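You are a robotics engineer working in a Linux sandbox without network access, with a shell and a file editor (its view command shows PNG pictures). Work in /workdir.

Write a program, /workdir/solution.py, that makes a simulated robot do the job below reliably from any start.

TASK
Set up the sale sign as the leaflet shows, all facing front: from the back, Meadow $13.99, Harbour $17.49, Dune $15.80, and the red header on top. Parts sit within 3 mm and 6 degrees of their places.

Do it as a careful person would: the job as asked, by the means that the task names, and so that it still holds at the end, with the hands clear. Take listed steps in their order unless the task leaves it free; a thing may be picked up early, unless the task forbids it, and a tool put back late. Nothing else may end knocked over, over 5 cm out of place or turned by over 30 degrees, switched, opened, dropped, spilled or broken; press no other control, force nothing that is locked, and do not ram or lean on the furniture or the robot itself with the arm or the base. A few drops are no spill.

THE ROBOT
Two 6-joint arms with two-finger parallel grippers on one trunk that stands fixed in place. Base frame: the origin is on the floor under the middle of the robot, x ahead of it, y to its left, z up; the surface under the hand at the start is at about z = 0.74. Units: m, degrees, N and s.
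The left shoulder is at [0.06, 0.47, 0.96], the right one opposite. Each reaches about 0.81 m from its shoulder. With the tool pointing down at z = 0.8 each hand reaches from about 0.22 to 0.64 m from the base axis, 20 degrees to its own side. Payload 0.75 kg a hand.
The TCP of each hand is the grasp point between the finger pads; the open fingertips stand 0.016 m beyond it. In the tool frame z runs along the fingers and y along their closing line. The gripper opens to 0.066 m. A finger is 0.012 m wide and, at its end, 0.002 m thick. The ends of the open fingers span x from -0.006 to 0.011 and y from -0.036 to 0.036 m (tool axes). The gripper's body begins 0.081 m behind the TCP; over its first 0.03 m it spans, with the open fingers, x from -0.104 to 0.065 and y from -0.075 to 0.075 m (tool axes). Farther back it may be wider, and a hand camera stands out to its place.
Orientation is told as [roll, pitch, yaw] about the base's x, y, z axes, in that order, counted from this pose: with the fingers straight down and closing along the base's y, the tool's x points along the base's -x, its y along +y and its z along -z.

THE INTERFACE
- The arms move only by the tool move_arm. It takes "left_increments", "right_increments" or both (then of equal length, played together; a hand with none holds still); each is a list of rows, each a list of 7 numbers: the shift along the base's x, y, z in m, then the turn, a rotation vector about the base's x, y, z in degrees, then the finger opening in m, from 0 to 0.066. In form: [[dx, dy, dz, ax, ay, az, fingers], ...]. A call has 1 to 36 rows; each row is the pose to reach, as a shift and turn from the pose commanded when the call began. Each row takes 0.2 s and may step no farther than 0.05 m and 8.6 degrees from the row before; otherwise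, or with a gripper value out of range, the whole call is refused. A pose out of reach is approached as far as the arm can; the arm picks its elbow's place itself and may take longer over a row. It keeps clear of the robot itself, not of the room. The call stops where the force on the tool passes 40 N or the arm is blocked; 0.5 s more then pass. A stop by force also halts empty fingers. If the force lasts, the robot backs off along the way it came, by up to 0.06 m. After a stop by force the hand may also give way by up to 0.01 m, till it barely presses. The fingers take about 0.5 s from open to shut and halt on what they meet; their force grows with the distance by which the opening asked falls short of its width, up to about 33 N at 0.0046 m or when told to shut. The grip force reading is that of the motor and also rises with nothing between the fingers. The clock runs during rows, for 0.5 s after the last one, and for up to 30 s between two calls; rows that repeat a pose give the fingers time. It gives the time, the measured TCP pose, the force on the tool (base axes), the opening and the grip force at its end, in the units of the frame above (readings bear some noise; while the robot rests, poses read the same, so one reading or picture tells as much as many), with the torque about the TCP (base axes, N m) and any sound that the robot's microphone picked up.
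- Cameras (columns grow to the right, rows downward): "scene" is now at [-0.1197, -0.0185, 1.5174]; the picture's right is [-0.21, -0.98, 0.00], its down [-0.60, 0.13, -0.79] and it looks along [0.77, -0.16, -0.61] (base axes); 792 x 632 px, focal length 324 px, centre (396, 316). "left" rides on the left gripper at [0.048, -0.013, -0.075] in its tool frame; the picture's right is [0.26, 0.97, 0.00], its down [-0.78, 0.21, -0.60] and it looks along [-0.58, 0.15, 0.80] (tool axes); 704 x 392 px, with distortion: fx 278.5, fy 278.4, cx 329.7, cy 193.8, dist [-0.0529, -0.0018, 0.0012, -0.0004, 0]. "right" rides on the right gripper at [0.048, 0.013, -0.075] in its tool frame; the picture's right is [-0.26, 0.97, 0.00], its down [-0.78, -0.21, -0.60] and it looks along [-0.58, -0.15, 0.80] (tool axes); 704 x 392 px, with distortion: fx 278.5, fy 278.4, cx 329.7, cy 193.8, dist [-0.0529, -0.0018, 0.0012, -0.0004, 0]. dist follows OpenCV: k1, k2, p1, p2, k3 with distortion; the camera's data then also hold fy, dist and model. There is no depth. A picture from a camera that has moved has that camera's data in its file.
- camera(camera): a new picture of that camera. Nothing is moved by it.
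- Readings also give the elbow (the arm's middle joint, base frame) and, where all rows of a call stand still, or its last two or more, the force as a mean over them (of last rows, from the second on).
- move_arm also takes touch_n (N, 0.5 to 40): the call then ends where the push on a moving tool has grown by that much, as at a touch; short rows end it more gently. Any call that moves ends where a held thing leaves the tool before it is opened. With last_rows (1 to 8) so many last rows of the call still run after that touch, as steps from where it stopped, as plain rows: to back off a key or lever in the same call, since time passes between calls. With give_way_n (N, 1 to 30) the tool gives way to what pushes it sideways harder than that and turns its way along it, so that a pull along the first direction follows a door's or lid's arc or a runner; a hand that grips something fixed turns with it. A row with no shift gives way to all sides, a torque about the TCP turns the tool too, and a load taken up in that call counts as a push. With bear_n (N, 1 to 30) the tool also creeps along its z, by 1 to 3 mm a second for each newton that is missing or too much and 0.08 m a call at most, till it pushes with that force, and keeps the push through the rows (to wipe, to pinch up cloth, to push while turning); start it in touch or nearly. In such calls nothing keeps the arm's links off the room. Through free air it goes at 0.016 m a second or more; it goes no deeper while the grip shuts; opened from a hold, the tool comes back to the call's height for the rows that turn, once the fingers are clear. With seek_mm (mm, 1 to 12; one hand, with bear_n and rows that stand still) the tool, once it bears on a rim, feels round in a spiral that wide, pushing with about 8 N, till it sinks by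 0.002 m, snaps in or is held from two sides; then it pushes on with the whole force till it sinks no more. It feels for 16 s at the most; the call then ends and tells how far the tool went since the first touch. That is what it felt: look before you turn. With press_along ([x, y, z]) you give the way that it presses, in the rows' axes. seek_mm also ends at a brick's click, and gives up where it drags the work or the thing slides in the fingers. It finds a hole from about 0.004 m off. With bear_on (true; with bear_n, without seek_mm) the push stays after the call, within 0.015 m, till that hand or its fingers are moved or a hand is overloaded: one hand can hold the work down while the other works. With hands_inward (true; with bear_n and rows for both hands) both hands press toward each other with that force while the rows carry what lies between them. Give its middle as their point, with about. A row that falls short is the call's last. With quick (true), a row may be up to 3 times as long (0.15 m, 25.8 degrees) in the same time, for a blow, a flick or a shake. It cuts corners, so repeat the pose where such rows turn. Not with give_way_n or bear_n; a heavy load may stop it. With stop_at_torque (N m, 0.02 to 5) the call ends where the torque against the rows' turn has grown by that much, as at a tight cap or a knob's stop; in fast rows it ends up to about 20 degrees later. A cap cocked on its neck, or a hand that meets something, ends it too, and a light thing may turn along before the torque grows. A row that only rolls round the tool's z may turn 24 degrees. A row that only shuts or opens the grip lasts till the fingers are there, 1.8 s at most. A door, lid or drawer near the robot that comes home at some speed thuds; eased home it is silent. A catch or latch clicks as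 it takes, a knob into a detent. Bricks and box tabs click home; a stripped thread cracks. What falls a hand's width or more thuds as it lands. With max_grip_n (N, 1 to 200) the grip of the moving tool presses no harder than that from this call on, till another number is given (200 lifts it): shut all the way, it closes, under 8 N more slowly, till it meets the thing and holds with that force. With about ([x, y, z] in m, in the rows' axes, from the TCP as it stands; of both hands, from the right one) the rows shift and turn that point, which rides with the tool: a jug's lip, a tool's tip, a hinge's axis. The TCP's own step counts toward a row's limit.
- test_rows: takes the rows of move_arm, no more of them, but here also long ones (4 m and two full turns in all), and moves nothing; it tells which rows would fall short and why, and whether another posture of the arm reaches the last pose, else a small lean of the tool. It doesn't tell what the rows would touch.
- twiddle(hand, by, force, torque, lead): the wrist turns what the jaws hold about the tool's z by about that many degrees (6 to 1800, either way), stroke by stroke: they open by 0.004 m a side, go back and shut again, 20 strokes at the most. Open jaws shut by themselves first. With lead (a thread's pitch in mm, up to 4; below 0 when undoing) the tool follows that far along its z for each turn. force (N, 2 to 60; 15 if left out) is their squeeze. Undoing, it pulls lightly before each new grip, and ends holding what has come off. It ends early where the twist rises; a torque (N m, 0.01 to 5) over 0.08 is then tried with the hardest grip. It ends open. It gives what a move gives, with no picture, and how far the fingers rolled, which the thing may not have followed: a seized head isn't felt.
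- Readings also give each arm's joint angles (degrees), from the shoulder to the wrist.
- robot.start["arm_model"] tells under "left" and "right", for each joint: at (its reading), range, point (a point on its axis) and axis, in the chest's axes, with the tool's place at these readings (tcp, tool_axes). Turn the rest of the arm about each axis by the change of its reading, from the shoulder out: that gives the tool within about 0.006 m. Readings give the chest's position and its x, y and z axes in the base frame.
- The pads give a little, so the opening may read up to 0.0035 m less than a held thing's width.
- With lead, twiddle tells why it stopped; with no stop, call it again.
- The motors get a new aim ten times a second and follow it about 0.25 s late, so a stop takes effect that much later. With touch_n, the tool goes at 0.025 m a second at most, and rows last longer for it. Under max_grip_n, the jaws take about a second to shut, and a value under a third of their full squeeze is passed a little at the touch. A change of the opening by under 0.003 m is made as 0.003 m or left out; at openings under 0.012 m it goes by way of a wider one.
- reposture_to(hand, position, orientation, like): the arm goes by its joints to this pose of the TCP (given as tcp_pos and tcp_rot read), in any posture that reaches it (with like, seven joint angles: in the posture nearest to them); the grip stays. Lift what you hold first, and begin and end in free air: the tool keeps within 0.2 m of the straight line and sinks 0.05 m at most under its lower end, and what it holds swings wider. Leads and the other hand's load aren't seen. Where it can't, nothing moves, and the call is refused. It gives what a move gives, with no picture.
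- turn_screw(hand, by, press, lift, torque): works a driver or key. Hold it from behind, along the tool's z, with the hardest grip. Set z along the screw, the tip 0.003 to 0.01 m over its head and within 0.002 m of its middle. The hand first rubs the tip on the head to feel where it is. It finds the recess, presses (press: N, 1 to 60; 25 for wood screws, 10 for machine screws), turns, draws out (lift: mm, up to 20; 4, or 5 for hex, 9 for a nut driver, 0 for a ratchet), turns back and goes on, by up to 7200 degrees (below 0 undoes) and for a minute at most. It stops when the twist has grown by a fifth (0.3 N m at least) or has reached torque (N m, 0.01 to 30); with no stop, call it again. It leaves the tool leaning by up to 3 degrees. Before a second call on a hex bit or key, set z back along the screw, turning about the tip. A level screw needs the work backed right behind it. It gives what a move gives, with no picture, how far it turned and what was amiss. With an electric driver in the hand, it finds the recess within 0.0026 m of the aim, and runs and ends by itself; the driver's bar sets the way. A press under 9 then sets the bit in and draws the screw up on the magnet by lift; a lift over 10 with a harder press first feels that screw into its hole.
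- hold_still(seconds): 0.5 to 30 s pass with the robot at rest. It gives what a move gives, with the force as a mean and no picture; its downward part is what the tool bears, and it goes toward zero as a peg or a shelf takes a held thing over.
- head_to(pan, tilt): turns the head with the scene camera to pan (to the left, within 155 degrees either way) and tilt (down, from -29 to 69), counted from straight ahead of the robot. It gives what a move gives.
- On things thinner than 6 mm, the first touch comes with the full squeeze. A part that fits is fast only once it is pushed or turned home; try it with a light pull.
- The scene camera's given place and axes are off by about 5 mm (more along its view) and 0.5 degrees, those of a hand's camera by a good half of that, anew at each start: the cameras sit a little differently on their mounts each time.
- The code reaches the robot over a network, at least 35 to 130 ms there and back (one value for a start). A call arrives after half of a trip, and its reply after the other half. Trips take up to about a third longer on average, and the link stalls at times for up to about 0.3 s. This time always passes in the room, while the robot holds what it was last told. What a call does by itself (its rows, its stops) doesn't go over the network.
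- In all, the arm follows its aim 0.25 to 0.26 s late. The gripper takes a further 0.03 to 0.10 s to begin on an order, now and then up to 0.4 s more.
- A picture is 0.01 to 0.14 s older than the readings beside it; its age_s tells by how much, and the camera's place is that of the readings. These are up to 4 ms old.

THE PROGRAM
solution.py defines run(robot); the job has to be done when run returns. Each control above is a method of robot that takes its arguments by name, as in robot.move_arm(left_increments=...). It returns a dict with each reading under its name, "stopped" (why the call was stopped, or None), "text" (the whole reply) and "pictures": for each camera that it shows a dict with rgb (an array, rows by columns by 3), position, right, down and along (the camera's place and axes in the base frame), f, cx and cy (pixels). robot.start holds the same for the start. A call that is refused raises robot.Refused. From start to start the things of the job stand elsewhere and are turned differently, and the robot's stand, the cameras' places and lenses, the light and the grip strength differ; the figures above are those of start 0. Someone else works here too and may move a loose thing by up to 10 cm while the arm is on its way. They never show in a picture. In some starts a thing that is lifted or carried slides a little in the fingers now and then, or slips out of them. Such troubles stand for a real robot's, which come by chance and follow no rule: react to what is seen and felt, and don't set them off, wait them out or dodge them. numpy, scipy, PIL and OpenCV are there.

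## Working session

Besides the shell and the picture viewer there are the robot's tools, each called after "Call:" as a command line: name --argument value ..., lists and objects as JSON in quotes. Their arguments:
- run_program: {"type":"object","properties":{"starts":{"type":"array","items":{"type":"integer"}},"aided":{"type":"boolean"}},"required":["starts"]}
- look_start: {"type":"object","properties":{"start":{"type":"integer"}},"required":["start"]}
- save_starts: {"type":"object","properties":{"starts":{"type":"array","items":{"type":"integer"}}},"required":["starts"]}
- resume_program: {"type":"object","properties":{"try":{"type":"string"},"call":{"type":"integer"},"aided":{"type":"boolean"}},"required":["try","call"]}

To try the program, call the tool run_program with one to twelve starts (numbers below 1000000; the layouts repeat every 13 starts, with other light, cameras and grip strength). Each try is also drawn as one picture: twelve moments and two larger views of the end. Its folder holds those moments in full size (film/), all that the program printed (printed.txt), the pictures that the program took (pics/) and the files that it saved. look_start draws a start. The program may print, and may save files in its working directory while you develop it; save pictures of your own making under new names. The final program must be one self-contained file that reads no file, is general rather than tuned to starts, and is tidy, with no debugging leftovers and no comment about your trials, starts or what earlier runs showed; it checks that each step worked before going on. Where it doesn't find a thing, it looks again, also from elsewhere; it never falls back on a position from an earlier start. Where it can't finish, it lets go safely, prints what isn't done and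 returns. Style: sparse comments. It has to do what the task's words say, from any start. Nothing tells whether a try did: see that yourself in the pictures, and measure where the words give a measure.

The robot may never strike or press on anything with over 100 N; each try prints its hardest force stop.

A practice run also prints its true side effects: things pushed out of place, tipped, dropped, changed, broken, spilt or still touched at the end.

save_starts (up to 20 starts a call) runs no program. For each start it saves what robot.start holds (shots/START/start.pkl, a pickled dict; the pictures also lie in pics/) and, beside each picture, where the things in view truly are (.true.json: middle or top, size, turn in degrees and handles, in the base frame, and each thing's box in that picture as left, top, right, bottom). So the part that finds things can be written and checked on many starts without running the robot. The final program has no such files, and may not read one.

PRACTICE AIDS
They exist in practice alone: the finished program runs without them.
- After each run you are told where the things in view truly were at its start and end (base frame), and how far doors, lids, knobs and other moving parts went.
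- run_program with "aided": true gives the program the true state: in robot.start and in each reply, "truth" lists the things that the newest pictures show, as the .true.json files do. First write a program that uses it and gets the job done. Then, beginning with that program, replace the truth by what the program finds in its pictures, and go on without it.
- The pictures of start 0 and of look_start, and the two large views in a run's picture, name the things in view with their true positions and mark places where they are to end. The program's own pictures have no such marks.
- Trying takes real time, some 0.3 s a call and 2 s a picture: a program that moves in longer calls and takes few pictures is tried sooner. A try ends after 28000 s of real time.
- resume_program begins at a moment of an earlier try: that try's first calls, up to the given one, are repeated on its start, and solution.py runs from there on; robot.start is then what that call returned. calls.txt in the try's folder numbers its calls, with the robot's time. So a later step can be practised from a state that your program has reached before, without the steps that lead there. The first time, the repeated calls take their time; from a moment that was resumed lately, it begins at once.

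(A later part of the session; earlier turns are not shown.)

```bash
cd /workdir; cat src/g_world.py
```

```text
# ---------------------------------------------------------------- what is where

STEP_BOXES = [(pose(((x0 + x1) / 2, 0, z / 2)), np.array([(x1 - x0) / 2, HALF_WIDTH, z / 2]))
              for x0, x1, z in zip(STEP_X, STEP_X[1:], STEP_Z)]
LEAFLET_LEAN = turn(1, 29 * DEG)
LEAFLET_BOX = pose((0.003, 0, 0.15)), np.array([0.005, 0.218, 0.155])
HOLDER_BOX = pose((0, 0, -0.031)), np.array([0.022, 0.058, 0.01])
CELLS = grid(np.arange(0.25, 0.85, 0.02), np.arange(-0.75, 0.76, 0.02), [TABLE_Z + PART_HEIGHT])
ERROR_SPREAD = np.r_[np.full(6, 3 * DEG), np.full(6, 0.4 * DEG), np.full(3, 3 * MM)]


def best_pose(pic, groups, poses, blur):
    scores = np.concatenate([likeness(pic, groups, inv(pic.cam) @ part, blur) for part in np.array_split(poses, 20)])
    return poses[scores.argmax()], scores.max()


def whitener(cov):
    return np.linalg.cholesky(inv(cov)).T


class Thing:
    """A part or the stand, placed by where it was in a hand's frame at certain joint readings."""

    def __init__(self, model, arm, in_tool):
        self.model, self.name = model, getattr(model, "name", "stand")
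        self.seat = None
        self.place(arm, in_tool)

    def place(self, arm, in_tool):
        self.arm, self.q, self.in_tool = arm, arm.q, in_tool
        self.refresh()

    def refresh(self):
        self.pose = corrected(self.arm.hand, self.q, self.arm.errors) @ self.in_tool


class Calibration:
    """The errors of both arms' readings, from views of the stand and of parts that stand on the table."""

    def __init__(self, arms, stand):
        self.arms = arms
        self.marks = [[] for _ in arms]
        self.guess = np.r_[np.zeros(30), stand[:2, 3], yaw_of(stand)]
        self.spread = np.r_[ERROR_SPREAD, ERROR_SPREAD, 15 * MM, 15 * MM, 3 * DEG]
        self.x = self.guess.copy()

    def add(self, arm, fit, height=None):
        in_tool = arm.mount @ fit.K
        cov = inv(fit.info + np.eye(6)) + moved_cov(spread(1, 0.3), in_tool) + spread(0.3, 0.1 if height is None else 0.5)
        weight = np.zeros((6, 6))
        told = slice(0, 6) if height is None else slice(2, 5)
        weight[told, told] = whitener(cov[told, told])
        self.marks[self.arms.index(arm)].append((arm.q, in_tool, weight, height or 0))

    def residuals(self, x):
        stand = pose(np.c_[x[:, 30:32], np.full(len(x), TABLE_Z)], rot(2, x[:, 32]))[:, None]
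        out = []
        for i, (arm, marks) in enumerate(zip(self.arms, self.marks)):
            if marks:
                q, in_tool, weight, height = map(np.array, zip(*marks))
                M = corrected(arm.hand, q, x[:, None, 15 * i:15 * i + 15]) @ in_tool
                D = inv(stand) @ M
                r = np.stack([D[..., 0, 3], D[..., 1, 3], D[..., 2, 3] - height, D[..., 2, 1], -D[..., 2, 0], D[..., 1, 0]], -1)
                out.append(np.einsum("nij,mnj->mni", weight, r))
        return np.concatenate(out, 1)

    def solve(self):
        for scale in (30, 3, 3) if sum(map(len, self.marks)) < 40 else (3,):
            r = self.residuals(np.r_[[self.x], self.x + 1e-6 * np.eye(33)])
            w = np.repeat(1 / (1 + (norm(r[0], axis=1) / scale) ** 2), 6)
            J, r = (r[1:] - r[0]).reshape(33, -1) / 1e-6, r[0].ravel()
            self.x -= np.linalg.solve((J * w) @ J.T + np.diag(self.spread ** -2), J @ (w * r) + (self.x - self.guess) / self.spread ** 2)
        for i, arm in enumerate(self.arms):
            arm.errors = self.x[15 * i:15 * i + 15]


class World:
    def __init__(self, arms):
        self.arms = arms
        self.things = []
        self.fixtures = []
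        self.stand = self.stand_view = self.holder = self.calibration = None
        self.seen = np.zeros(len(CELLS), bool)

    def find_stand(self, pic):
        """The stand and the leaflet, roughly, in a picture of the head's camera."""
        groups = [(feature, P[::3], values[::3]) for feature, P, values in STAND.shades_from(None)]
        places = grid(np.arange(0.25, 0.72, 0.012), np.arange(-0.45, 0.45, 0.012), [TABLE_Z])
        rough, _ = best_pose(pic, groups, np.concatenate([pose(places, rot(2, a * DEG)) for a in range(-24, 25, 12)]), 2)
        fit = locate(pic, STAND, inv(pic.cam) @ rough, spread(np.array([8, 8, 1]), np.array([0.2, 0.2, 4])))
        if Sighting(pic, STAND, fit).likeness < 0.5:
            return False
        found = pic.cam @ fit.K
        self.stand = pose((*found[:2, 3], TABLE_Z), rot(2, yaw_of(found)))
        self.calibration = Calibration(self.arms, self.stand)
        printed = [("light", grid(np.arange(0.28, 0.01, -0.02), np.arange(0.2, -0.21, -0.02), [0])[:, ::-1], -bitmap("leaflet").ravel())]
        places = grid(np.arange(0.23, 0.36, 0.006), np.arange(-0.25, 0.25, 0.006), [0])
        poses = np.concatenate([self.stand @ pose(places, rot(2, a * DEG)) @ LEAFLET_LEAN for a in (-4, 0, 4)])
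        leaflet, score = best_pose(pic, printed, poses, 1)
        if score < 0.4:
            leaflet = self.stand @ pose((0.27, 0, 0)) @ LEAFLET_LEAN
        self.fixtures = [(inv(self.stand) @ leaflet @ LEAFLET_BOX[0], LEAFLET_BOX[1])] + STEP_BOXES
        return True

    def boxes(self, without=None, fixtures=True):
        boxes = [(thing.pose, thing.model.half) for thing in self.things if thing is not without]
        if self.holder is not None and not (without and without.name == "header"):
            boxes.append((self.holder.pose @ HOLDER_BOX[0], HOLDER_BOX[1]))
        return boxes + [(self.stand @ M, half) for M, half in self.fixtures if fixtures]

    def screens(self, pic, M, size, without=None, fixtures=True):
        """The boxes that may hide something of that size at M, in its frame."""
        eye, near = pic.cam[:3, 3], []
        for box, half in self.boxes(without, fixtures):
            t = np.clip((box[:3, 3] - eye) @ (M[:3, 3] - eye) / norm(M[:3, 3] - eye) ** 2, 0, 1)
            if norm(eye + t * (M[:3, 3] - eye) - box[:3, 3]) < size + norm(half) and not (
                    fixtures and norm(box[:3, 3] - M[:3, 3]) < 18 * MM and half.max() < 0.03):
                near.append((inv(M) @ box, half))
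        return near

    def ground(self, P):
        local = apply(inv(self.stand), P)
        step = stand_height(local, False)
        return TABLE_Z + np.where(step > 0, step - POCKET_DEPTH / 2, 0)

    def sight(self, pic, model, M, cov, without=None, coarse=False):
        screens = self.screens(pic, M, norm(model.half), without)
        K = inv(pic.cam) @ M
        fit = locate(pic, model, K, cov, screens, 1) if coarse else track(pic, model, K, cov, screens, (3, 2, 2, 2))
        return Sighting(pic, model, fit, screens)

    def resight(self, pic, thing, M, cov):
        """A known part where it is expected: first by its edges alone, then by a wider search."""
        best = self.sight(pic, thing.model, M, cov, thing)
        for _ in range(2):
            if not best.clear:
                best = max(best, self.sight(pic, thing.model, M, cov, thing, True), key=lambda s: s.score)
        return best

    def see_stand(self, arm, pic):
        K = inv(pic.cam) @ self.stand
        points = apply(K, STAND.edge)
        if ((sample(pic.free, pic.project(points)) > 0.9) & (norm(points, axis=1) < 0.3) & (points[:, 2] > 0.02)).sum() < 250:
            return None
        screens = self.screens(pic, self.stand, 0.3, fixtures=False)
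        lever = inv(arm.pose) @ self.stand
        known = bool(self.calibration.marks[self.arms.index(arm)])
        fit = track(pic, STAND, K, moved_cov(spread(3, 1), lever), screens, (6, 4, 3, 2, 2))
        for shift, angle in ((4, 1.5), (4, 1.5), (10, 3)) if known else ((10, 3),) * 5:
            if fit.support < 0.8:
                fit = max(fit, locate(pic, STAND, K, moved_cov(spread(shift, angle), lever), screens, 1), key=lambda f: f.support)
        return fit if fit.support > 0.66 and fit.count > 150 else None

    def see_held(self, arm, pic):
        """Measure how the held part sits in the fingers."""
        thing = arm.held
        sighting = self.resight(pic, thing, arm.pose @ thing.in_tool, spread(3, 4))
        if sighting.good:
            thing.place(arm, arm.mount @ sighting.fit.K)
        pic.hide(apply(inv(arm.mount) @ thing.in_tool, thing.model.corners()), 3)
        return sighting

    def discover(self, pic):
        found = []
        for guess in digit_guesses(pic, self.ground):
            found.append(max((self.sight(pic, MODELS[name], M, spread(5, 3)) for name, M in guess), key=lambda s: s.score))
        for name in BLOCKS + ["header"]:
            cov = spread(np.array([8, 8, 3]) * (2.5 if name == "header" else 1), np.array([2, 2, 18]))
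            known = [thing for thing in self.things if thing.name == name]
            for p in colour_guesses(pic, name, self.ground):
                if norm(p - pic.cam[:3, 3]) > 0.4 or any(norm(thing.pose[:3, 3] - p) < thing.model.half[1] for thing in known):
                    continue
                best = None
                for yaw in (-25, 25, 0, -65, 65, 180, 130, -130):
                    sighting = self.sight(pic, MODELS[name], pose(p, rot(2, yaw * DEG)), cov, coarse=True)
                    best = sighting if best is None or sighting.score > best.score else best
                    if best.clear:
                        break
                found.append(best)
        return [sighting for sighting in found if sighting.good]

    def share_in_view(self, pic, thing):
        points = apply(inv(pic.cam) @ thing.pose, thing.model.edge[:thing.model.rim])
        top = thing.model.edge[:thing.model.rim]
        hidden = unseen(thing.model, top, apply(inv(thing.pose), pic.cam[:3, 3]), self.screens(pic, thing.pose, norm(thing.model.half), thing))
        return np.mean((sample(pic.free, pic.project(points)) > 0.9) & (points[:, 2] > 0.02) & ~hidden)

    def look(self, arm, around=True):
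        """Take a picture with the hand's camera and learn what it shows."""
        pic = arm.picture()
        pic.held = self.see_held(arm, pic) if arm.held else None
        pic.stand = self.see_stand(arm, pic)
        if pic.stand:
            self.calibration.add(arm, pic.stand)
            self.stand_view = Thing(STAND, arm, arm.mount @ pic.stand.K)
            self.recalibrate(arm, pic)
        pic.things = self.see_things(arm, pic) if around else []
        return pic

    def see_things(self, arm, pic):
        sightings, confirmed = self.discover(pic), []
        for thing in list(self.things):
            distance = norm(thing.pose[:3, 3] - pic.cam[:3, 3])
            here = [s for s in sightings if norm(s.pose[:3, 3] - thing.pose[:3, 3]) < 18 * MM]
            sightings = [s for s in sightings if s not in here]
            share = self.share_in_view(pic, thing) if distance < (0.4 if thing.name == "header" else 0.26) else 0
            if share > 0.4 and not any(s.clear for s in here):
                here.append(self.resight(pic, thing, thing.pose, spread(4, 3)))
            best = max(here, key=lambda s: s.score, default=None)
            if best and best.good and (best.model is thing.model or best.clear):
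                confirmed.append((thing, best))
            elif share > 0.85 and not thing.seat and best.score < 0.7:
                self.things.remove(thing)
        for sighting in sorted(sightings, key=lambda s: -s.score):
            if all(norm(sighting.pose[:3, 3] - s.pose[:3, 3]) > 18 * MM for _, s in confirmed):
                name = sighting.model.name
                self.things = [thing for thing in self.things if name in DIGITS or thing.name != name]
                self.things.append(Thing(sighting.model, arm, np.eye(4)))
                confirmed.append((self.things[-1], sighting))
        for thing, sighting in confirmed:
            thing.model, thing.name = sighting.model, sighting.model.name
            thing.place(arm, arm.mount @ sighting.fit.K)
            on_table = self.ground(thing.pose[:3, 3]) == TABLE_Z and tilt_of(thing.pose) < 6 * DEG
            if on_table and thing.name == "header" and not arm.held:
                self.holder = Thing(thing.model, arm, thing.in_tool)
            elif on_table and sighting.clear and norm(sighting.fit.K[:3, 3]) < 0.26:
                self.calibration.add(arm, sighting.fit, PART_HEIGHT / 2)
        self.recalibrate(arm, pic)
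        self.seen |= in_view(pic, pic.cam, CELLS)
        return [thing for thing, _ in confirmed]

    def recalibrate(self, arm, pic):
        if any(self.calibration.marks):
            self.calibration.solve()
        pic.cam = arm.pose @ arm.mount
        for thing in filter(None, self.things + [self.stand_view, self.holder]):
            thing.refresh()
        if self.stand_view:
            self.stand = self.stand_view.pose
        for thing in self.things:
            if thing.seat and not (pic.stand and thing.arm is arm and thing.q is arm.q):
                thing.pose = self.stand @ thing.seat.pose


def in_view(pic, cams, points):
    """Whether a cube's top at these points would be seen whole and sharp from these camera poses."""
    if "inner" not in pic.maps:
        pic.maps["inner"] = cv2.erode(pic.free, np.ones((41, 41)), borderValue=0)
    local = apply(inv(cams), points)
    distance = norm(local, axis=-1)
    return ((sample(pic.maps["inner"], pic.project(local)) > 0.9) & (distance < 0.29) & (local[..., 2] > 0.55 * distance)
            & (cams[..., 2, 3, None] - points[:, 2] > 0.5 * distance))
```

```bash
cd /workdir; cat src/h_plan.py src/i_job.py
```

```text
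# ---------------------------------------------------------------- planning

ROWS = [(2, "meadow", "1399"), (1, "harbour", "1749"), (0, "dune", "1580")]
RELAY_COST = 1.2
FACES = Rotation.create_group("O").as_matrix()
SPOTS = grid(np.arange(0.27, 0.56, 0.035), np.arange(-0.42, 0.5, 0.035), [TABLE_Z])


class Seat:
    def __init__(self, name, row, column):
        self.name, self.label = name, f"{name} in the {('front', 'middle', 'back')[row]} row"
        self.half = MODELS[name].half
        self.pose = pose((STEP_X[row] + POCKET_X, POCKET_Y[column], STEP_Z[row] - POCKET_DEPTH + self.half[2]))
        self.lean = np.array([10 if name in DIGITS else 5, -10, 0]) * DEG

    def entry(self, side, lean, back, across, height):
        """The part leaning towards its front corner on the arm's side, with that corner so far from its place."""
        corner = self.half * [-1, side, -1]
        R = Rotation.from_rotvec(lean * self.lean * [-side, 1, 1]).as_matrix()
        return self.pose @ pose(corner + [back, -side * across, height], R) @ pose(-corner)


def room(points, boxes):
    """The least distance of each set of points from the table and the boxes, at most 3 cm."""
    sets = points.reshape(-1, *points.shape[-2:])
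    least = np.minimum(sets[..., 2].min(1) - TABLE_Z, 0.03)
    index = np.repeat(np.arange(len(sets)), sets.shape[1])
    P = sets.reshape(-1, 3)
    low = P[:, 2] < TABLE_Z + 0.14
    groups = (P, index), (P[low], index[low])
    for M, half in boxes:
        extent = np.abs(M[:3, :3]) @ half + 0.03
        Q, which = groups[int(M[2, 3] + extent[2] < TABLE_Z + 0.14)]
        near = (np.abs(Q[:, 0] - M[0, 3]) < extent[0]) & (np.abs(Q[:, 1] - M[1, 3]) < extent[1])
        np.minimum.at(least, which[near], (np.abs((Q[near] - M[:3, 3]) @ M[:3, :3]) - half).max(1))
    return least.reshape(points.shape[:-2])


def strain(arm, T):
    """How ill a tool pose suits an arm; infinite where it can't take it."""
    q, reach = arm.readings_for(T), wrist_reach(arm.hand, T)
    cost = (0.4 * (np.maximum(reach - 0.55, 0) / 0.05) ** 2 + (np.maximum(q[..., 1] - 61 * DEG, 0) / (8 * DEG)) ** 2
            + 0.06 * (q[..., 3] ** 2 + q[..., 5] ** 2) + 2 * np.maximum(30 * DEG - q[..., 4], 0))
    able = (((q > LIMITS[0]) & (q < LIMITS[1])).all(-1) & (reach < REACH) & (wrist_radius(arm.hand, T) > 0.23)
            & (arm.side * T[..., 1, 3] > -0.24))
    return np.where(able, cost, np.inf)


def crowding(T, opening, boxes, finger_room=1.5 * MM):
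    """A cost for how near the hand comes to other things at the poses T[..., k]; infinite where it would touch."""
    tips = room(apply(T, np.concatenate(fingers(FINGER, opening))), boxes).min(-1) - finger_room
    body = room(apply(T, BODY), boxes).min(-1) - 5 * MM
    cost = np.maximum(1 - tips / (4 * MM), 0) ** 2 + np.maximum(1 - body / (14 * MM), 0) ** 2
    return np.where((tips > 0) & (body > 0), cost, np.inf)


def resting(M):
    """The turn from a part's frame to the one of its 24 frames that is most nearly upright."""
    return pose(R=FACES[np.argmax((M[:3, :3] @ FACES)[:, 2, 2] + 1e-6 * np.trace(FACES, axis1=1, axis2=2))])


def levelled(M):
    """A measured pose without its tilt, if that is small enough to be noise."""
    face = resting(M)
    return pose(M[:3, 3], rot(2, yaw_of(M @ face))) @ inv(face) if tilt_of(M @ face) < 3.5 * DEG else M


def hovering(T, share=1.0):
    return shifted(T @ pose((0, 0, -0.045 * share)), 0.02 * share * UP)


def opening_for(width):
    return np.minimum(width + 14 * MM, OPEN)


class Grips:
    """Ways to hold a part that lies on a given face: the tool's pose in its frame, the width, a cost."""

    def __init__(self, half, face=np.eye(4), skews=(0,)):
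        poses, widths, costs = [], [], []
        for quarter in range(4):
            frame = face @ turn(2, quarter * np.pi / 2)
            hx, hy, hz = np.abs(frame[:3, :3].T @ half)
            tilt, depth, along, skew = grid(np.arange(-60, 61, 6) * DEG, np.array([7, 10, 13]) * MM,
                                            [0, -0.004] if hx < 0.02 else [0, -0.018, 0.018], np.array(skews) * DEG).T
            pads = np.c_[along - 3 * MM * np.sin(tilt), 0 * along, hz - depth]
            poses.append(frame @ tool_pose(pads, tilt, skew))
            widths.append(2 * hy * np.cos(skew) + 10 * MM * np.abs(np.sin(skew)))
            costs.append(0.6 * tilt ** 2 + 0.3 * np.maximum(-tilt, 0) + 40 * (13 * MM - depth) + 15 * np.abs(along) + 5 * np.abs(skew))
        self.poses, self.widths, self.costs = map(np.concatenate, (poses, widths, costs))


def stage_costs(arm, T, openings, boxes, alive, finger_room=1.5 * MM):
    """Strain and crowding for each grip's poses T[grip, k]."""
    costs = np.where(alive, strain(arm, T).max(1), np.inf)
    for opening in np.unique(openings):
        chosen = np.isfinite(costs) & (openings == opening)
        if chosen.any():
            costs[chosen] += crowding(T[chosen], opening, boxes, finger_room)
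    return costs


class Planner:
    def __init__(self, world):
        self.world = world

    def table_costs(self, arm, thing, M, grips, alive=True):
        """The cost of taking the part, or leaving it, at the pose M with each grip."""
        T = M @ grips.poses
        stages = np.stack([T, hovering(T, 0.3), hovering(T, 0.6), hovering(T), shifted(T, 0.04 * UP)], 1)
        return stage_costs(arm, stages, opening_for(grips.widths), self.world.boxes(thing), alive)

    def seat_costs(self, arm, thing, seat, poses, widths):
        """The cost of seating the part with each grip, and the lean with which it is then let go."""
        leans, costs = np.array([0, 0.4, 0.75]), []
        for lean in leans:
            stages = self.world.stand @ np.array([seat.entry(arm.side, 1, 3 * MM, 3 * MM, 0.03), seat.entry(arm.side, 1, 0, 0, 4 * MM),
                                                  seat.entry(arm.side, lean, 0, 0, 0)])
            costs.append(lean + stage_costs(arm, stages @ poses[:, None], widths + 2 * MM, self.world.boxes(thing), True, -3 * MM))
        return np.min(costs, 0), leans[np.argmin(costs, 0)]

    def places(self, thing, seat):
        """Free poses on the table for the part, each with the cost of getting it from there to its seat."""
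        half, boxes = thing.model.half, self.world.boxes(thing)
        ring = grid([-1, 0, 1], [-1, 0, 1], [0]) * (half[1] + 15 * MM) + 0.01 * UP
        spots = SPOTS[room(SPOTS[:, None] + ring, boxes) > 9.9 * MM]
        poses = np.concatenate([pose(spots + half[2] * UP, rot(2, yaw * DEG)) for yaw in range(-180, 180, 20)])
        grips, onward = Grips(half), np.full(len(poses), np.inf)
        for arm in self.world.arms:
            costs = self.seat_costs(arm, thing, seat, grips.poses, grips.widths)[0] + 2 * grips.costs
            for i in np.argsort(costs)[:8]:
                if np.isfinite(costs[i]):
                    T = poses @ grips.poses[i]
                    total = costs[i] + strain(arm, np.stack([T, hovering(T)], 1)).max(1)
                    better = total < np.minimum(onward, total.min() + 0.8)
                    if better.any():
                        total[better] += crowding(T[better, None], opening_for(grips.widths[i]), boxes)
                        onward = np.where(better, np.minimum(onward, total), onward)
        return poses[np.isfinite(onward)], onward[np.isfinite(onward)]

    def best_place(self, arm, thing, grip, width, places):
        poses, onward = places
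        T = poses @ grip
        costs = onward + strain(arm, np.stack([T, hovering(T)], 1)).max(1) + 0.3 * norm(poses[:, :3, 3] - thing.pose[:3, 3], axis=1)
        order = np.argsort(costs)[:25]
        order = order[np.isfinite(costs[order])]
        if not len(order):
            return np.inf, None
        costs = costs[order] + crowding(np.stack([T[order], hovering(T[order], 0.4)], 1), opening_for(width), self.world.boxes(thing))
        return costs.min(), poses[order[costs.argmin()]]

    def choose(self, thing, seat, places):
        """The best way to take a part: its cost, the arm, the grip, its width, and whether it goes straight to the seat."""
        M, plans = levelled(thing.pose), [(np.inf, None, None, None, False)]
        for skews in ((0,), (-20, -10, 10, 20)):
            grips = Grips(thing.model.half, resting(M), skews)
            for arm in self.world.arms:
                taking = grips.costs + self.table_costs(arm, thing, M, grips)
                able = np.flatnonzero(np.isfinite(taking))
                if len(able) and not skews[0]:
                    costs = (taking + grips.costs)[able] + self.seat_costs(arm, thing, seat, grips.poses[able], grips.widths[able])[0]
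                    i = able[costs.argmin()]
                    plans.append((costs.min(), arm, grips.poses[i], grips.widths[i], True))
                for i in able[np.argsort(taking[able])[:10]]:
                    cost = taking[i] + RELAY_COST + self.best_place(arm, thing, grips.poses[i], grips.widths[i], places)[0]
                    plans.append((cost, arm, grips.poses[i], grips.widths[i], False))
            best = min(plans, key=lambda plan: plan[0])
            if best[0] < 5:
                break
        return best

    def route(self, arm, goal):
        """Tool poses from where the arm is to the goal, by way of points high enough to clear everything."""
        points = np.concatenate([BODY, *fingers(FINGER, max(arm.gap, arm.opening))])
        if arm.held:
            half = arm.held.model.half / MM
            points = np.r_[points, apply(arm.held.in_tool, box_points(-half, half, 13))]
        boxes, ends = self.world.boxes(arm.held), np.array([arm.pose, goal])
        inwards = unit((SHOULDER[arm.hand] - ends[:, :3, 3]) * [1, 1, 0])
        at_ends = np.minimum(room(apply(ends, points), boxes) - 2 * MM, 18 * MM)
        best, least = None, np.inf
        for floor, back in grid((0, 0.1, 0.125, 0.155, 0.19, 0.24), (0, 0.04, 0.1)):
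            vias = shifted(ends, back * inwards + np.maximum(TABLE_Z + floor - ends[:, 2, 3], 0)[:, None] * UP)
            vias = shifted(vias, inwards * np.maximum(wrist_reach(arm.hand, vias) - REACH, 0)[:, None])
            vias = shifted(vias, -inwards * np.maximum(0.235 - wrist_radius(arm.hand, vias), 0)[:, None])
            path = joint_path(arm.hand, np.array([ends[0], *vias, ends[1]]))
            away = norm(path[:, None, :3, 3] - ends[:, :3, 3], axis=2)
            wanted = np.minimum((at_ends + 0.3 * away).min(1), 18 * MM)
            cost = 100 * np.maximum(wanted - room(apply(path, points), boxes), 0).max() + 0.1 * (floor + back)
            if cost < least:
                best, least = path, cost
            if cost <= 0.1 * (floor + back):
                break
        return best

    def next_view(self, pics, interest):
        """The arm and the tool pose from which most of the cells of interest can be seen."""
        best = (0, None, None)
        for arm in self.world.arms:
            pads = grid(np.arange(0.28, 0.68, 0.055), np.arange(-0.62, 0.65, 0.06), [TABLE_Z + RNG.uniform(0.12, 0.15)])
            azimuth = np.arctan2(pads[:, 1] - SHOULDER[arm.hand][1], pads[:, 0] - SHOULDER[arm.hand][0])
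            T = np.concatenate([tool_pose(pads, tilt * DEG, azimuth * share) for tilt in (0, 18) for share in (0.2, 0.8)])
            T = T[strain(arm, T) < 0.6]
            gains = in_view(pics[arm], T @ arm.mount, CELLS) @ interest / (1 + norm(T[:, :3, 3] - arm.pose[:3, 3], axis=1))
            for i in np.argsort(-gains)[:40]:
                if gains[i] > best[0] and crowding(T[i, None], OPEN, self.world.boxes(), 0.02) < 0.01:
                    best = (gains[i], arm, T[i])
        return best[1:]


def joint_path(hand, poses):
    """Tool poses along straight lines in joint space, slow at the ends of each."""
    path, q = [], joints(hand, poses)
    for a, b in zip(q, q[1:]):
        probe = forward(hand, np.linspace(a, b, 9))
        steps = max(norm(np.diff(probe[:, :3, 3], axis=0), axis=1).max() / 0.04, angle_between(probe[:-1], probe[1:]).max() / (7 * DEG))
        if steps > 0.005:
            t = np.linspace(0, 1, int(np.ceil(8 * steps * 1.25)) + 2)[1:, None]
            path.append(forward(hand, a + (b - a) * (t - 0.04 * np.sin(2 * np.pi * t))))
    return np.concatenate(path + [poses[-1:]])


# ---------------------------------------------------------------- the job

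class Lost(Exception):
    """The part is not in the fingers, or not where it was."""


class Job:
    def __init__(self, robot):
        self.robot = robot
        self.arms = [Arm(robot, "left"), Arm(robot, "right")]
        self.world = World(self.arms)
        self.plan = Planner(self.world)
        self.active = None
        self.open_views = {}
        self.seats = [Seat(name, row, column) for row, block, price in ROWS for column, name in enumerate([block, *price])]

    # -- getting about

    def park(self, arm):
        rest = tool_pose((0.32, 0.47 * arm.side, 0.99))
        if self.world.stand is None:
            above = shifted(arm.pose, max(0.97 - arm.pose[2, 3], 0) * UP)
            arm.follow(joint_path(arm.hand, np.array([arm.pose, above, rest])))
        elif arm.miss(rest) > 0.03:
            arm.follow(self.plan.route(arm, rest))
        arm.restate_aim()

    def travel(self, arm, goal):
        if self.active not in (None, arm):
            self.park(self.active)
        self.active = arm
        for _ in range(2):
            if arm.follow(self.plan.route(arm, goal)) and arm.miss(goal) < 12 * MM:
                return True
            self.check_grip(arm)
            arm.restate_aim()
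        return False

    def look(self, arm, around=True):
        self.check_grip(arm)
        return self.world.look(arm, around)

    def check_grip(self, arm):
        if arm.held and arm.gap < min(2 * arm.held.model.half.min() - 4.5 * MM, 0.02):
            self.let_go(arm, OPEN)
            raise Lost

    def let_go(self, arm, opening):
        arm.held.place(arm, arm.held.in_tool)
        arm.held = None
        arm.set_opening(opening)

    # -- finding things

    def survey(self):
        for arm in self.arms:
            arm.opening = OPEN
            self.park(arm)
            any(arm.find_mount() for _ in range(3))
            self.open_views[arm] = arm.picture()
        for pan, tilt in ((None, None), (0, 45), (-20, 45), (20, 45)):
            if pan is not None:
                self.robot.head_to(pan=pan, tilt=tilt)
            if self.world.find_stand(Picture(self.robot.camera(camera="scene")["pictures"]["scene"])):
                break
        else:
            return False
        return all([self.view_stand(arm) for arm in self.arms[::-1]])

    def view_stand(self, arm, wanted=3):
        """Look at the stand from a few poses, which tells the errors of the arm's readings."""
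        found = 0
        for x, y, z, tilt, share in ((0.03, 0.04, 0.15, 15, 0.5), (0, 0, 0.12, 30, 1), (0.12, 0.09, 0.13, 20, 0.7), (0, 0.08, 0.13, 0, 0.2),
                                     (0.06, 0.02, 0.12, 10, 0.7), (-0.03, 0.05, 0.11, 25, 0.6), (0.08, 0.1, 0.11, 15, 1)):
            p = apply(self.world.stand, (x, y * arm.side, z))
            out = unit((p - SHOULDER[arm.hand]) * [1, 1, 0])
            views = tool_pose(p - out * np.arange(0, 0.2, 0.01)[:, None], tilt * DEG, share * np.arctan2(out[1], out[0]))
            self.travel(arm, views[np.argmax(strain(arm, views) < 0.5)])
            found += self.look(arm, found > 0).stand is not None
            if found == wanted:
                break
        return found > 0

    def loose(self, name):
        return [thing for thing in self.world.things if thing.name == name and not thing.seat]

    def search(self, done, about, radius):
        """Look over the table, nearest to a point first, until done() says so."""
        weight = np.exp(-norm(CELLS[:, :2] - about[:2], axis=1) / radius)
        for _ in range(2):
            for _ in range(16):
                if done():
                    return True
                arm, view = self.plan.next_view(self.open_views, weight * ~self.world.seen)
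                if arm is None:
                    break
                arm.opening = OPEN
                self.travel(arm, view)
                self.look(arm)
                self.world.seen |= in_view(self.open_views[arm], view @ arm.mount, CELLS)
            self.world.seen[:] = False
        return done()

    # -- handling

    def take(self, thing, seat, places):
        """Pick a part up. Gives the arm that holds it."""
        for _ in range(4):
            cost, arm, grip, width, direct = self.plan.choose(thing, seat, places)
            if arm is None:
                raise Lost
            before = thing.pose
            arm.opening = opening_for(width)
            self.travel(arm, hovering(levelled(thing.pose) @ grip))
            name = thing.name
            if thing not in self.look(arm).things or thing.name != name:
                raise Lost
            T = levelled(thing.pose) @ grip
            stages = np.array([[T, hovering(T, 0.3), hovering(T, 0.6)]])
            if (norm(before[:3, 3] - thing.pose[:3, 3]) < 12 * MM and angle_between(before, thing.pose) < 12 * DEG
                    and np.isfinite(stage_costs(arm, stages, np.array([arm.opening]), self.world.boxes(thing), True, 0)[0])):
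                break
        else:
            raise Lost
        arm.line(hovering(T, 0.45))
        arm.settle(hovering(T, 0.45), 2 * MM, 2)
        arm.line(T)
        arm.settle(T, 1.5 * MM, 2)
        arm.set_opening(0)
        thing.place(arm, inv(arm.pose) @ thing.pose)
        arm.held = thing
        if abs(arm.gap - width + 1 * MM) > 5 * MM:
            self.let_go(arm, opening_for(width))
            arm.line(hovering(T))
            raise Lost
        arm.line(shifted(arm.pose, 0.04 * UP))
        self.look(arm)
        return arm, direct

    def set_down(self, arm, places):
        thing, width = arm.held, arm.gap + MM
        cost, place = self.plan.best_place(arm, thing, inv(thing.in_tool), width, places)
        if place is None:
            place = levelled(shifted(thing.pose, -0.04 * UP))
        self.travel(arm, shifted(place @ inv(thing.in_tool), 0.035 * UP))
        self.look(arm)
        T = place @ inv(thing.in_tool)
        arm.line(shifted(T, 6 * MM * UP), shifted(T, -2 * MM * UP))
        arm.relax()
        self.let_go(arm, opening_for(width))
        arm.line(hovering(arm.pose))
        self.look(arm)

    def insert(self, arm, seat):
        """Lower one corner of the leaning part into the pocket, slide it into the pocket's corner, and stand it up."""
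        thing, width = arm.held, arm.gap + MM

        def tool(*entry):
            return self.world.stand @ seat.entry(arm.side, *entry) @ inv(thing.in_tool)

        for _ in range(3):
            costs, leans = self.plan.seat_costs(arm, thing, seat, inv(thing.in_tool)[None], np.array([width]))
            if not np.isfinite(costs[0]):
                return False
            self.travel(arm, tool(1, 3 * MM, 3 * MM, 0.03))
            self.look(arm, False)
            arm.line(tool(1, 3 * MM, 3 * MM, POCKET_DEPTH + 4 * MM))
            self.look(arm, False)
            arm.settle(tool(1, 3 * MM, 3 * MM, POCKET_DEPTH + 2 * MM), 0.8 * MM)
            arm.line(tool(1, 3 * MM, 3 * MM, POCKET_DEPTH - 3.5 * MM), tool(1, -1.5 * MM, -2.5 * MM, POCKET_DEPTH - 4.5 * MM),
                     tool(leans[0], -1.5 * MM, -2 * MM, -1 * MM), step=2 * MM)
            self.look(arm, False)
            offset = inv(self.world.stand @ seat.pose) @ thing.pose
            if np.abs(offset[:2, 3]).max() < 1.5 * MM + leans[0] * 4 * MM and offset[2, 3] < 3 * MM + leans[0] * 4.5 * MM:
                arm.relax()
                self.let_go(arm, width + 4 * MM)
                arm.line(shifted(arm.pose, 0.02 * UP), hovering(arm.pose))
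                self.look(arm)
                return True
            arm.relax()
            arm.line(shifted(arm.pose, 0.02 * UP))
        return False

    def misfit(self, thing, seat):
        """How far a part is from its seat: the shift and the angle."""
        offset = untwist(inv(self.world.stand @ seat.pose) @ thing.pose)
        return norm(offset[:3]), norm(offset[3:])

    def seated(self, seat):
        for thing in self.loose(seat.name):
            shift, angle = self.misfit(thing, seat)
            if shift < 2 * MM and angle < 3.5 * DEG:
                thing.seat = seat
        return any(thing.seat is seat for thing in self.world.things)

    def fill(self, seat):
        about = self.world.stand[:3, 3]
        for _ in range(8):
            if self.seated(seat) or not self.search(lambda: self.loose(seat.name), about, 0.1):
                break
            places = self.plan.places(self.loose(seat.name)[0], seat)
            thing = min(self.loose(seat.name), key=lambda t: self.plan.choose(t, seat, places)[0] - 9 * (self.misfit(t, seat)[0] < 0.02))
            try:
                arm, direct = self.take(thing, seat, places)
                if not (direct and self.insert(arm, seat)):
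                    self.set_down(arm, places)
            except Lost:
                about = thing.pose[:3, 3]
                self.world.things = [other for other in self.world.things if other is not thing]
                self.world.seen &= norm(CELLS[:, :2] - about[:2], axis=1) > 0.25
        return self.seated(seat)

    def all_found(self):
        names = [thing.name for thing in self.world.things]
        wanted = [seat.name for seat in self.seats] + ["header"]
        return all(names.count(name) >= wanted.count(name) for name in wanted)
```

```bash
cd /workdir; cat dev.py e4.py e5.py show.py off.py t_plan.py t_head.py; ls runs; ls start0/pics
```

```text
import pickle, time as _time
np.set_printoptions(precision=1,suppress=True,linewidth=220)
U=np.r_[[1e3]*3,[1/DEG]*3]; DEV=dict(n=0,calls=0,moves=[],pics=[],verbose=True)
def _wrap(cls,name,after):
    old=getattr(cls,name)
    def new(self,*a,**k):
        r=old(self,*a,**k); after(self,r,*a,**k); return r
    setattr(cls,name,new)
def _draw(pic,model,K,im,col):
    eye=inv(K)[:3,3]; P,facing=model.edges_from(eye); uv=pic.project(apply(K,P))
    for u in uv[~model.hidden(model.edge,eye)&(sample(pic.free,uv)>.9 if col!=(255,0,255) else (uv>0).all(1)&(uv<[703,391]).all(1))&(facing>.1)]: im[int(u[1]+.5),int(u[0]+.5)]=col
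def _looked(w,pic,arm,around=True):
    im=(255*(np.clip(pic.rgb[...,::-1],0,255)/255)**.75).astype('u1').copy(); txt=''
    if pic.stand: _draw(pic,STAND,pic.stand.K,im,(0,255,0)); txt+=' S%.2f/%d'%(pic.stand.support,pic.stand.count)
    if pic.held:
        _draw(pic,pic.held.model,pic.held.fit.K,im,(255,0,255)); T=inv(arm.held.in_tool)@pose(PAD); y=T[:3,1]; a=np.arctan2(-y[0],y[1]); r=np.arcsin(y[2]); R=rot(0,-r)@rot(2,-a)@T[:3,:3]
        txt+=' H%s %.2f/%.2f G%s y%.1f r%.1f t%.1f gap%.1f'%(arm.held.name[:3],pic.held.likeness,pic.held.fit.support,T[:3,3]*1e3,a/DEG,r/DEG,np.arctan2(R[0,2],-R[2,2])/DEG,arm.gap*1e3)
    for t in pic.things:
        if t is not arm.held: _draw(pic,t.model,inv(arm.mount)@t.in_tool,im,(0,0,255))
    txt+=' ['+' '.join(t.name[:3] for t in pic.things)+']'
    seat=DEV.get('seat')
    if seat is not None:
        for t in ([arm.held] if arm.held else pic.things):
            o=untwist(inv(w.stand@seat.pose)@t.pose)*U
            if norm(o[:3])<(45 if arm.held else 20) and t.name==seat.name: txt+=' off%s'%o
    cv2.imwrite('L%03d.jpg'%DEV['n'],im[::-1,::-1]); print('L%d c%d %s%s'%(DEV['n'],DEV['calls'],arm.hand[0],txt)); DEV['n']+=1
    DEV['pics'].append(dict(hand=arm.hand,q=arm.q,gap=arm.gap,errors=arm.errors.copy(),mount=arm.mount,call=DEV['calls'],stand=w.stand,held=arm.held and (arm.held.name,arm.held.in_tool),things=[(t.name,t.pose) for t in w.things]))
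_wrap(World,'look',_looked)
_follow=Arm.follow
def _f(self,path):
    q0,a0=self.q,self.aim; r=_follow(self,path); e=(apply(self.pose,PAD)-apply(path[-1],PAD))*1e3
    DEV['moves'].append((self.hand,q0,a0,self.readings_for(np.array(path)),self.aim,self.q,self.held and self.held.name))
    if DEV['verbose']: print('    mv %s n%d to %s err %s %.1fdeg q %s'%(self.hand[0],len(path),(path[-1][:3,3]*1e3).round().astype(int),e,angle_between(self.pose,path[-1])/DEG,(self.q/DEG).round().astype(int)))
    return r
Arm.follow=_f
def _say(name):
    old=getattr(Job,name)
    def new(self,*a,**k):
        if name=='fill': DEV['seat']=a[0]; print('=====',a[0].label,'c%d'%DEV['calls'])
        else: print('  --',name,'c%d'%DEV['calls'])
        try: return old(self,*a,**k)
        except Lost: print('  -- LOST in',name); raise
    setattr(Job,name,new)
for _n in('fill','take','set_down','insert','press','mount_header','hand_over'):
    if hasattr(Job,_n): _say(_n)
class Counted:
    def __init__(s,r): s._r=r; s.start=r.start; s.Refused=r.Refused
    def __getattr__(s,n):
        f=getattr(s._r,n)
        def g(**k):
            DEV['calls']+=1; r=f(**k)
            if 'short' in r.get('text','') or 'ound' in r.get('text',''): print('    TEXT',[l for l in r['text'].split('\n') if 'short' in l or 'ound' in l])
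            return r
        return g
def dump(job):
    pickle.dump({k:DEV[k] for k in('moves','pics')},open('dev.pkl','wb'))
    for a in job.arms: print(a.hand,'off',a.errors[:6]/DEG,'gain',a.errors[6:12]/DEG,'shift',a.errors[12:]*1e3)
    print('stand',job.world.calibration.x[30:]*[1e3,1e3,1/DEG])
    print(' '.join('%s(%d,%d,%d,%d)'%(t.name[:3],*(t.pose[:3,3]*1e3),yaw_of(t.pose)/DEG) for t in job.world.things))
def run(robot):
    job=Job(Counted(robot))
    try:
        print('survey',job.survey()); print(job.search(job.all_found,job.world.stand[:3,3],.3)); dump(job)
        for i in (1,2,10,14): print(job.fill(job.seats[i]))
    finally: dump(job)
def run(robot):
    job=Job(Counted(robot)); w=job.world; DEV['verbose']=False; arm=job.arms[1]
    def trial(name,yaw,tilt,skew,roll=0,along=0,depth=10,grip_n=None):
        th=job.loose(name)[0]; print('#####',name,yaw,tilt,skew,roll,along,grip_n); half=th.model.half
        G=turn(2,yaw*DEG)@pose((along*MM,0,half[2]-depth*MM))@turn(0,roll*DEG)@tool_pose((0,0,0),tilt*DEG,skew*DEG)
        arm.opening=OPEN if name!='0' else .052
        T=levelled(th.pose)@G; print('strain',strain(arm,T),crowding(T[None],arm.opening,w.boxes(th)))
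        job.travel(arm,hovering(T)); job.look(arm); T=levelled(th.pose)@G; home=levelled(th.pose)
        arm.line(hovering(T,.4),T); arm.settle(T,1.5*MM,2); arm.set_opening(0,max_grip_n=grip_n or 200); th.place(arm,inv(arm.pose)@th.pose); arm.held=th
        arm.line(shifted(arm.pose,.04*UP))
        def lk():
            if arm.gap<.015: print('dropped'); return
            pic=arm.picture(); s=max((w.sight(pic,th.model,arm.pose@th.in_tool@turn(2,a*DEG),spread(4,8),th,True) for a in(0,skew/2,skew)),key=lambda s:s.score); th.place(arm,arm.mount@s.fit.K); w.look(arm,False)
        lk(); A=arm.pose; job.robot.hold_still(seconds=10); arm.line(shifted(A,(-.04,0,.03)),A,step=.03); lk()
        D=home@inv(th.in_tool); arm.line(shifted(D,.01*UP),shifted(D,-.003*UP)); lk(); arm.relax(); job.let_go(arm,OPEN); arm.line(hovering(arm.pose)); job.look(arm)
    try:
        print('survey',job.survey()); job.search(lambda:job.loose('0') and job.loose('dune') and job.loose('meadow'),np.array([.5,-.3,0]),.1)
        trial('0',0,42,20); trial('0',0,42,20,grip_n=8); trial('0',0,42,0,12); trial('0',0,40,40)
        trial('meadow',0,42,10); trial('meadow',0,42,0,8); trial('meadow',90,42,-25,0,-15)
    finally: dump(job)
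import sys,cv2
from mont import mont
d=sys.argv[1]; crop=sys.argv[2]; fs=sys.argv[3:]
ims=[cv2.imread(f'{d}/L{int(n):03d}.jpg') for n in fs]
if crop=='c': mont([i[110:350,230:570] for i in ims],'v/a.png',2 if len(ims)<5 else 3,2 if len(ims)<5 else 1.4,fs)
else: mont(ims,'v/a.png',2,1,fs)
from core import *
import pickle,json,glob,time
from mont import mont
np.set_printoptions(precision=2,suppress=True,linewidth=200); U=np.r_[[1e3]*3,[1/DEG]*3]
def load(run,n,_c={}):
    if run not in _c:
        _c[run]=pickle.load(open(f'runs/{run}/dev.pkl','rb')); _c[run]['files']=sorted((f[:-4] for f in glob.glob(f'runs/{run}/pics/*.png') if 'scene' not in f),key=lambda f:int(f.split('/')[-1].split('_')[0]))[-len(_c[run]['pics']):]
    r=_c[run]['pics'][n]; f=_c[run]['files'][n]; assert r['hand'] in f; d=json.load(open(f+'.json')); d['rgb']=cv2.imread(f+'.png')[...,::-1]
    pic=Picture(d); pic.r=r; pic.cam=corrected(r['hand'],r['q'],r['errors'])@r['mount']; pic.raw=d['rgb']
    for hull in fingers(BLADE,r['gap'])+fingers(ROOT,r['gap']): pic.hide(apply(inv(r['mount']),hull))
    return pic
def count(run): return len(pickle.load(open(f'runs/{run}/dev.pkl','rb'))['pics'])
def face(pic,K,half,which,res=.125,pad=2):
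    hx,hy,hz=half/MM
    if which=='top': a,b=np.meshgrid(np.arange(hy+pad,-hy-pad-.01,-res),np.arange(hx+pad,-hx-pad-.01,-res)); P=np.dstack([b,a,a*0+hz])
    else: a,b=np.meshgrid(np.arange(hy+pad,-hy-pad-.01,-res),np.arange(hz+pad,-hz-pad-.01,-res)); P=np.dstack([a*0-hx,a,b])
    return sample(pic.rgb,pic.project(apply(K,P.reshape(-1,3)*MM))).reshape(P.shape)
def only(m,keep):
    import copy
    o=copy.copy(m); o.edges_from=lambda eye:(lambda P,k:(P,k&keep))(*m.edges_from(eye)); return o
from boot import *
import json,glob,sys,types
def layout(s):
    seen={}
    for f in glob.glob(f'shots/{s}/pics/*true.json'):
        for t in json.load(open(f))['things']: seen[tuple(t['centre'])]=t
    return [(kind(t['name']),pose(t['centre'],rot(2,(t['yaw']+90)*DEG))) for t in seen.values()]
def world(s):
    st=pickle.load(open(f'shots/{s}/start.pkl','rb')); r=types.SimpleNamespace(start=st); arms=[Arm(r,h) for h in('left','right')]; w=World(arms)
    w.find_stand(Picture(st['pictures']['scene'])); w.stand=pose((.471,-.11+.2*(s==2),.74))
    for k,M in layout(s):
        t=Thing(MODELS[k],arms[0],np.eye(4)); t.pose=M; w.things.append(t)
        if k=='header': w.holder=types.SimpleNamespace(pose=M)
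    return w,arms
def desc(G):
    T=G@pose(PAD); y=T[:3,1]; a=np.arctan2(-y[0],y[1]); R=rot(2,-a)@T[:3,:3]
    return 'y%d t%d d%d'%(round(a/DEG),round(np.arctan2(R[0,2],-R[2,2])/DEG),round(14-T[2,3]*1e3))
if __name__=='__main__':
  for s in map(int,sys.argv[1:]):
    w,arms=world(s); P=Planner(w); t0=time.time(); out=[]
    for row,block,digits in ROWS:
        for col,name in [(0,block)]+[(i+1,d) for i,d in enumerate(digits)][::-1 if s==2 else 1]:
            seat=Seat(name,row,col); txt=name[:3]+':'
            for leg in range(3):
                c=[]
                for th in w.things:
                    if th.name==name and not th.seat: pl=P.places(th,seat); c.append((P.choose(th,seat,pl),th,pl))
                (cost,arm,G,wd,direct),th,pl=min(c,key=lambda c:c[0][0])
                if arm is None: txt+=' NONE'; th.seat=seat; th.pose=w.stand@seat.pose; break
                txt+=' %s %s c%.1f'%(arm.hand[0],desc(G),cost)
                if direct: txt+=' l%.1f'%P.seat_costs(arm,th,seat,G[None],np.array([wd]))[1][0]; th.seat=seat; th.pose=w.stand@seat.pose; break
                th.pose=P.best_place(arm,th,G,wd,pl)[1]; txt+=' >(%d,%d,%d)'%(*(th.pose[:2,3]*1e3),yaw_of(th.pose)/DEG)
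            out.append(txt)
    print(s,'%.0fs'%(time.time()-t0)); print('\n'.join(out))
from boot import *
import off
m=MODELS['header']; ims=[]; faces=[]
for s in(0,1):
  for pic in load('009',s):
    if pic.tag!='header': continue
    M=[M for k,M in pic.things if k=='header'][0]
    f=max((locate(pic,m,inv(pic.cam)@M,spread(8,3),tries=1) for _ in range(6)),key=lambda f:f.support); print(s,f.support,f.count,f.K[:3,3])
    P=grid([-3],np.arange(105,-105.1,-.5),np.arange(40,-55.1,-.5))*MM; uv=pic.project(apply(f.K,P)); im=sample(pic.rgb,uv).reshape(421,-1,3).transpose(1,0,2); fr=sample(pic.free,uv).reshape(421,-1).T
    ims.append(im[...,::-1].astype('u1')); faces.append((im,fr,f.support,f.K))
pickle.dump(faces,open('hf.pkl','wb')); mont(ims,'v/a.png',3)
002_start3
003_start0
004_start0
005_start0
006_start0
007_start0
008_start0
008_start1
008_start7
009_start0
009_start1
010_start0
011_start0
000_left.json
000_left.png
000_right.json
000_right.png
000_scene.json
000_scene.png
```

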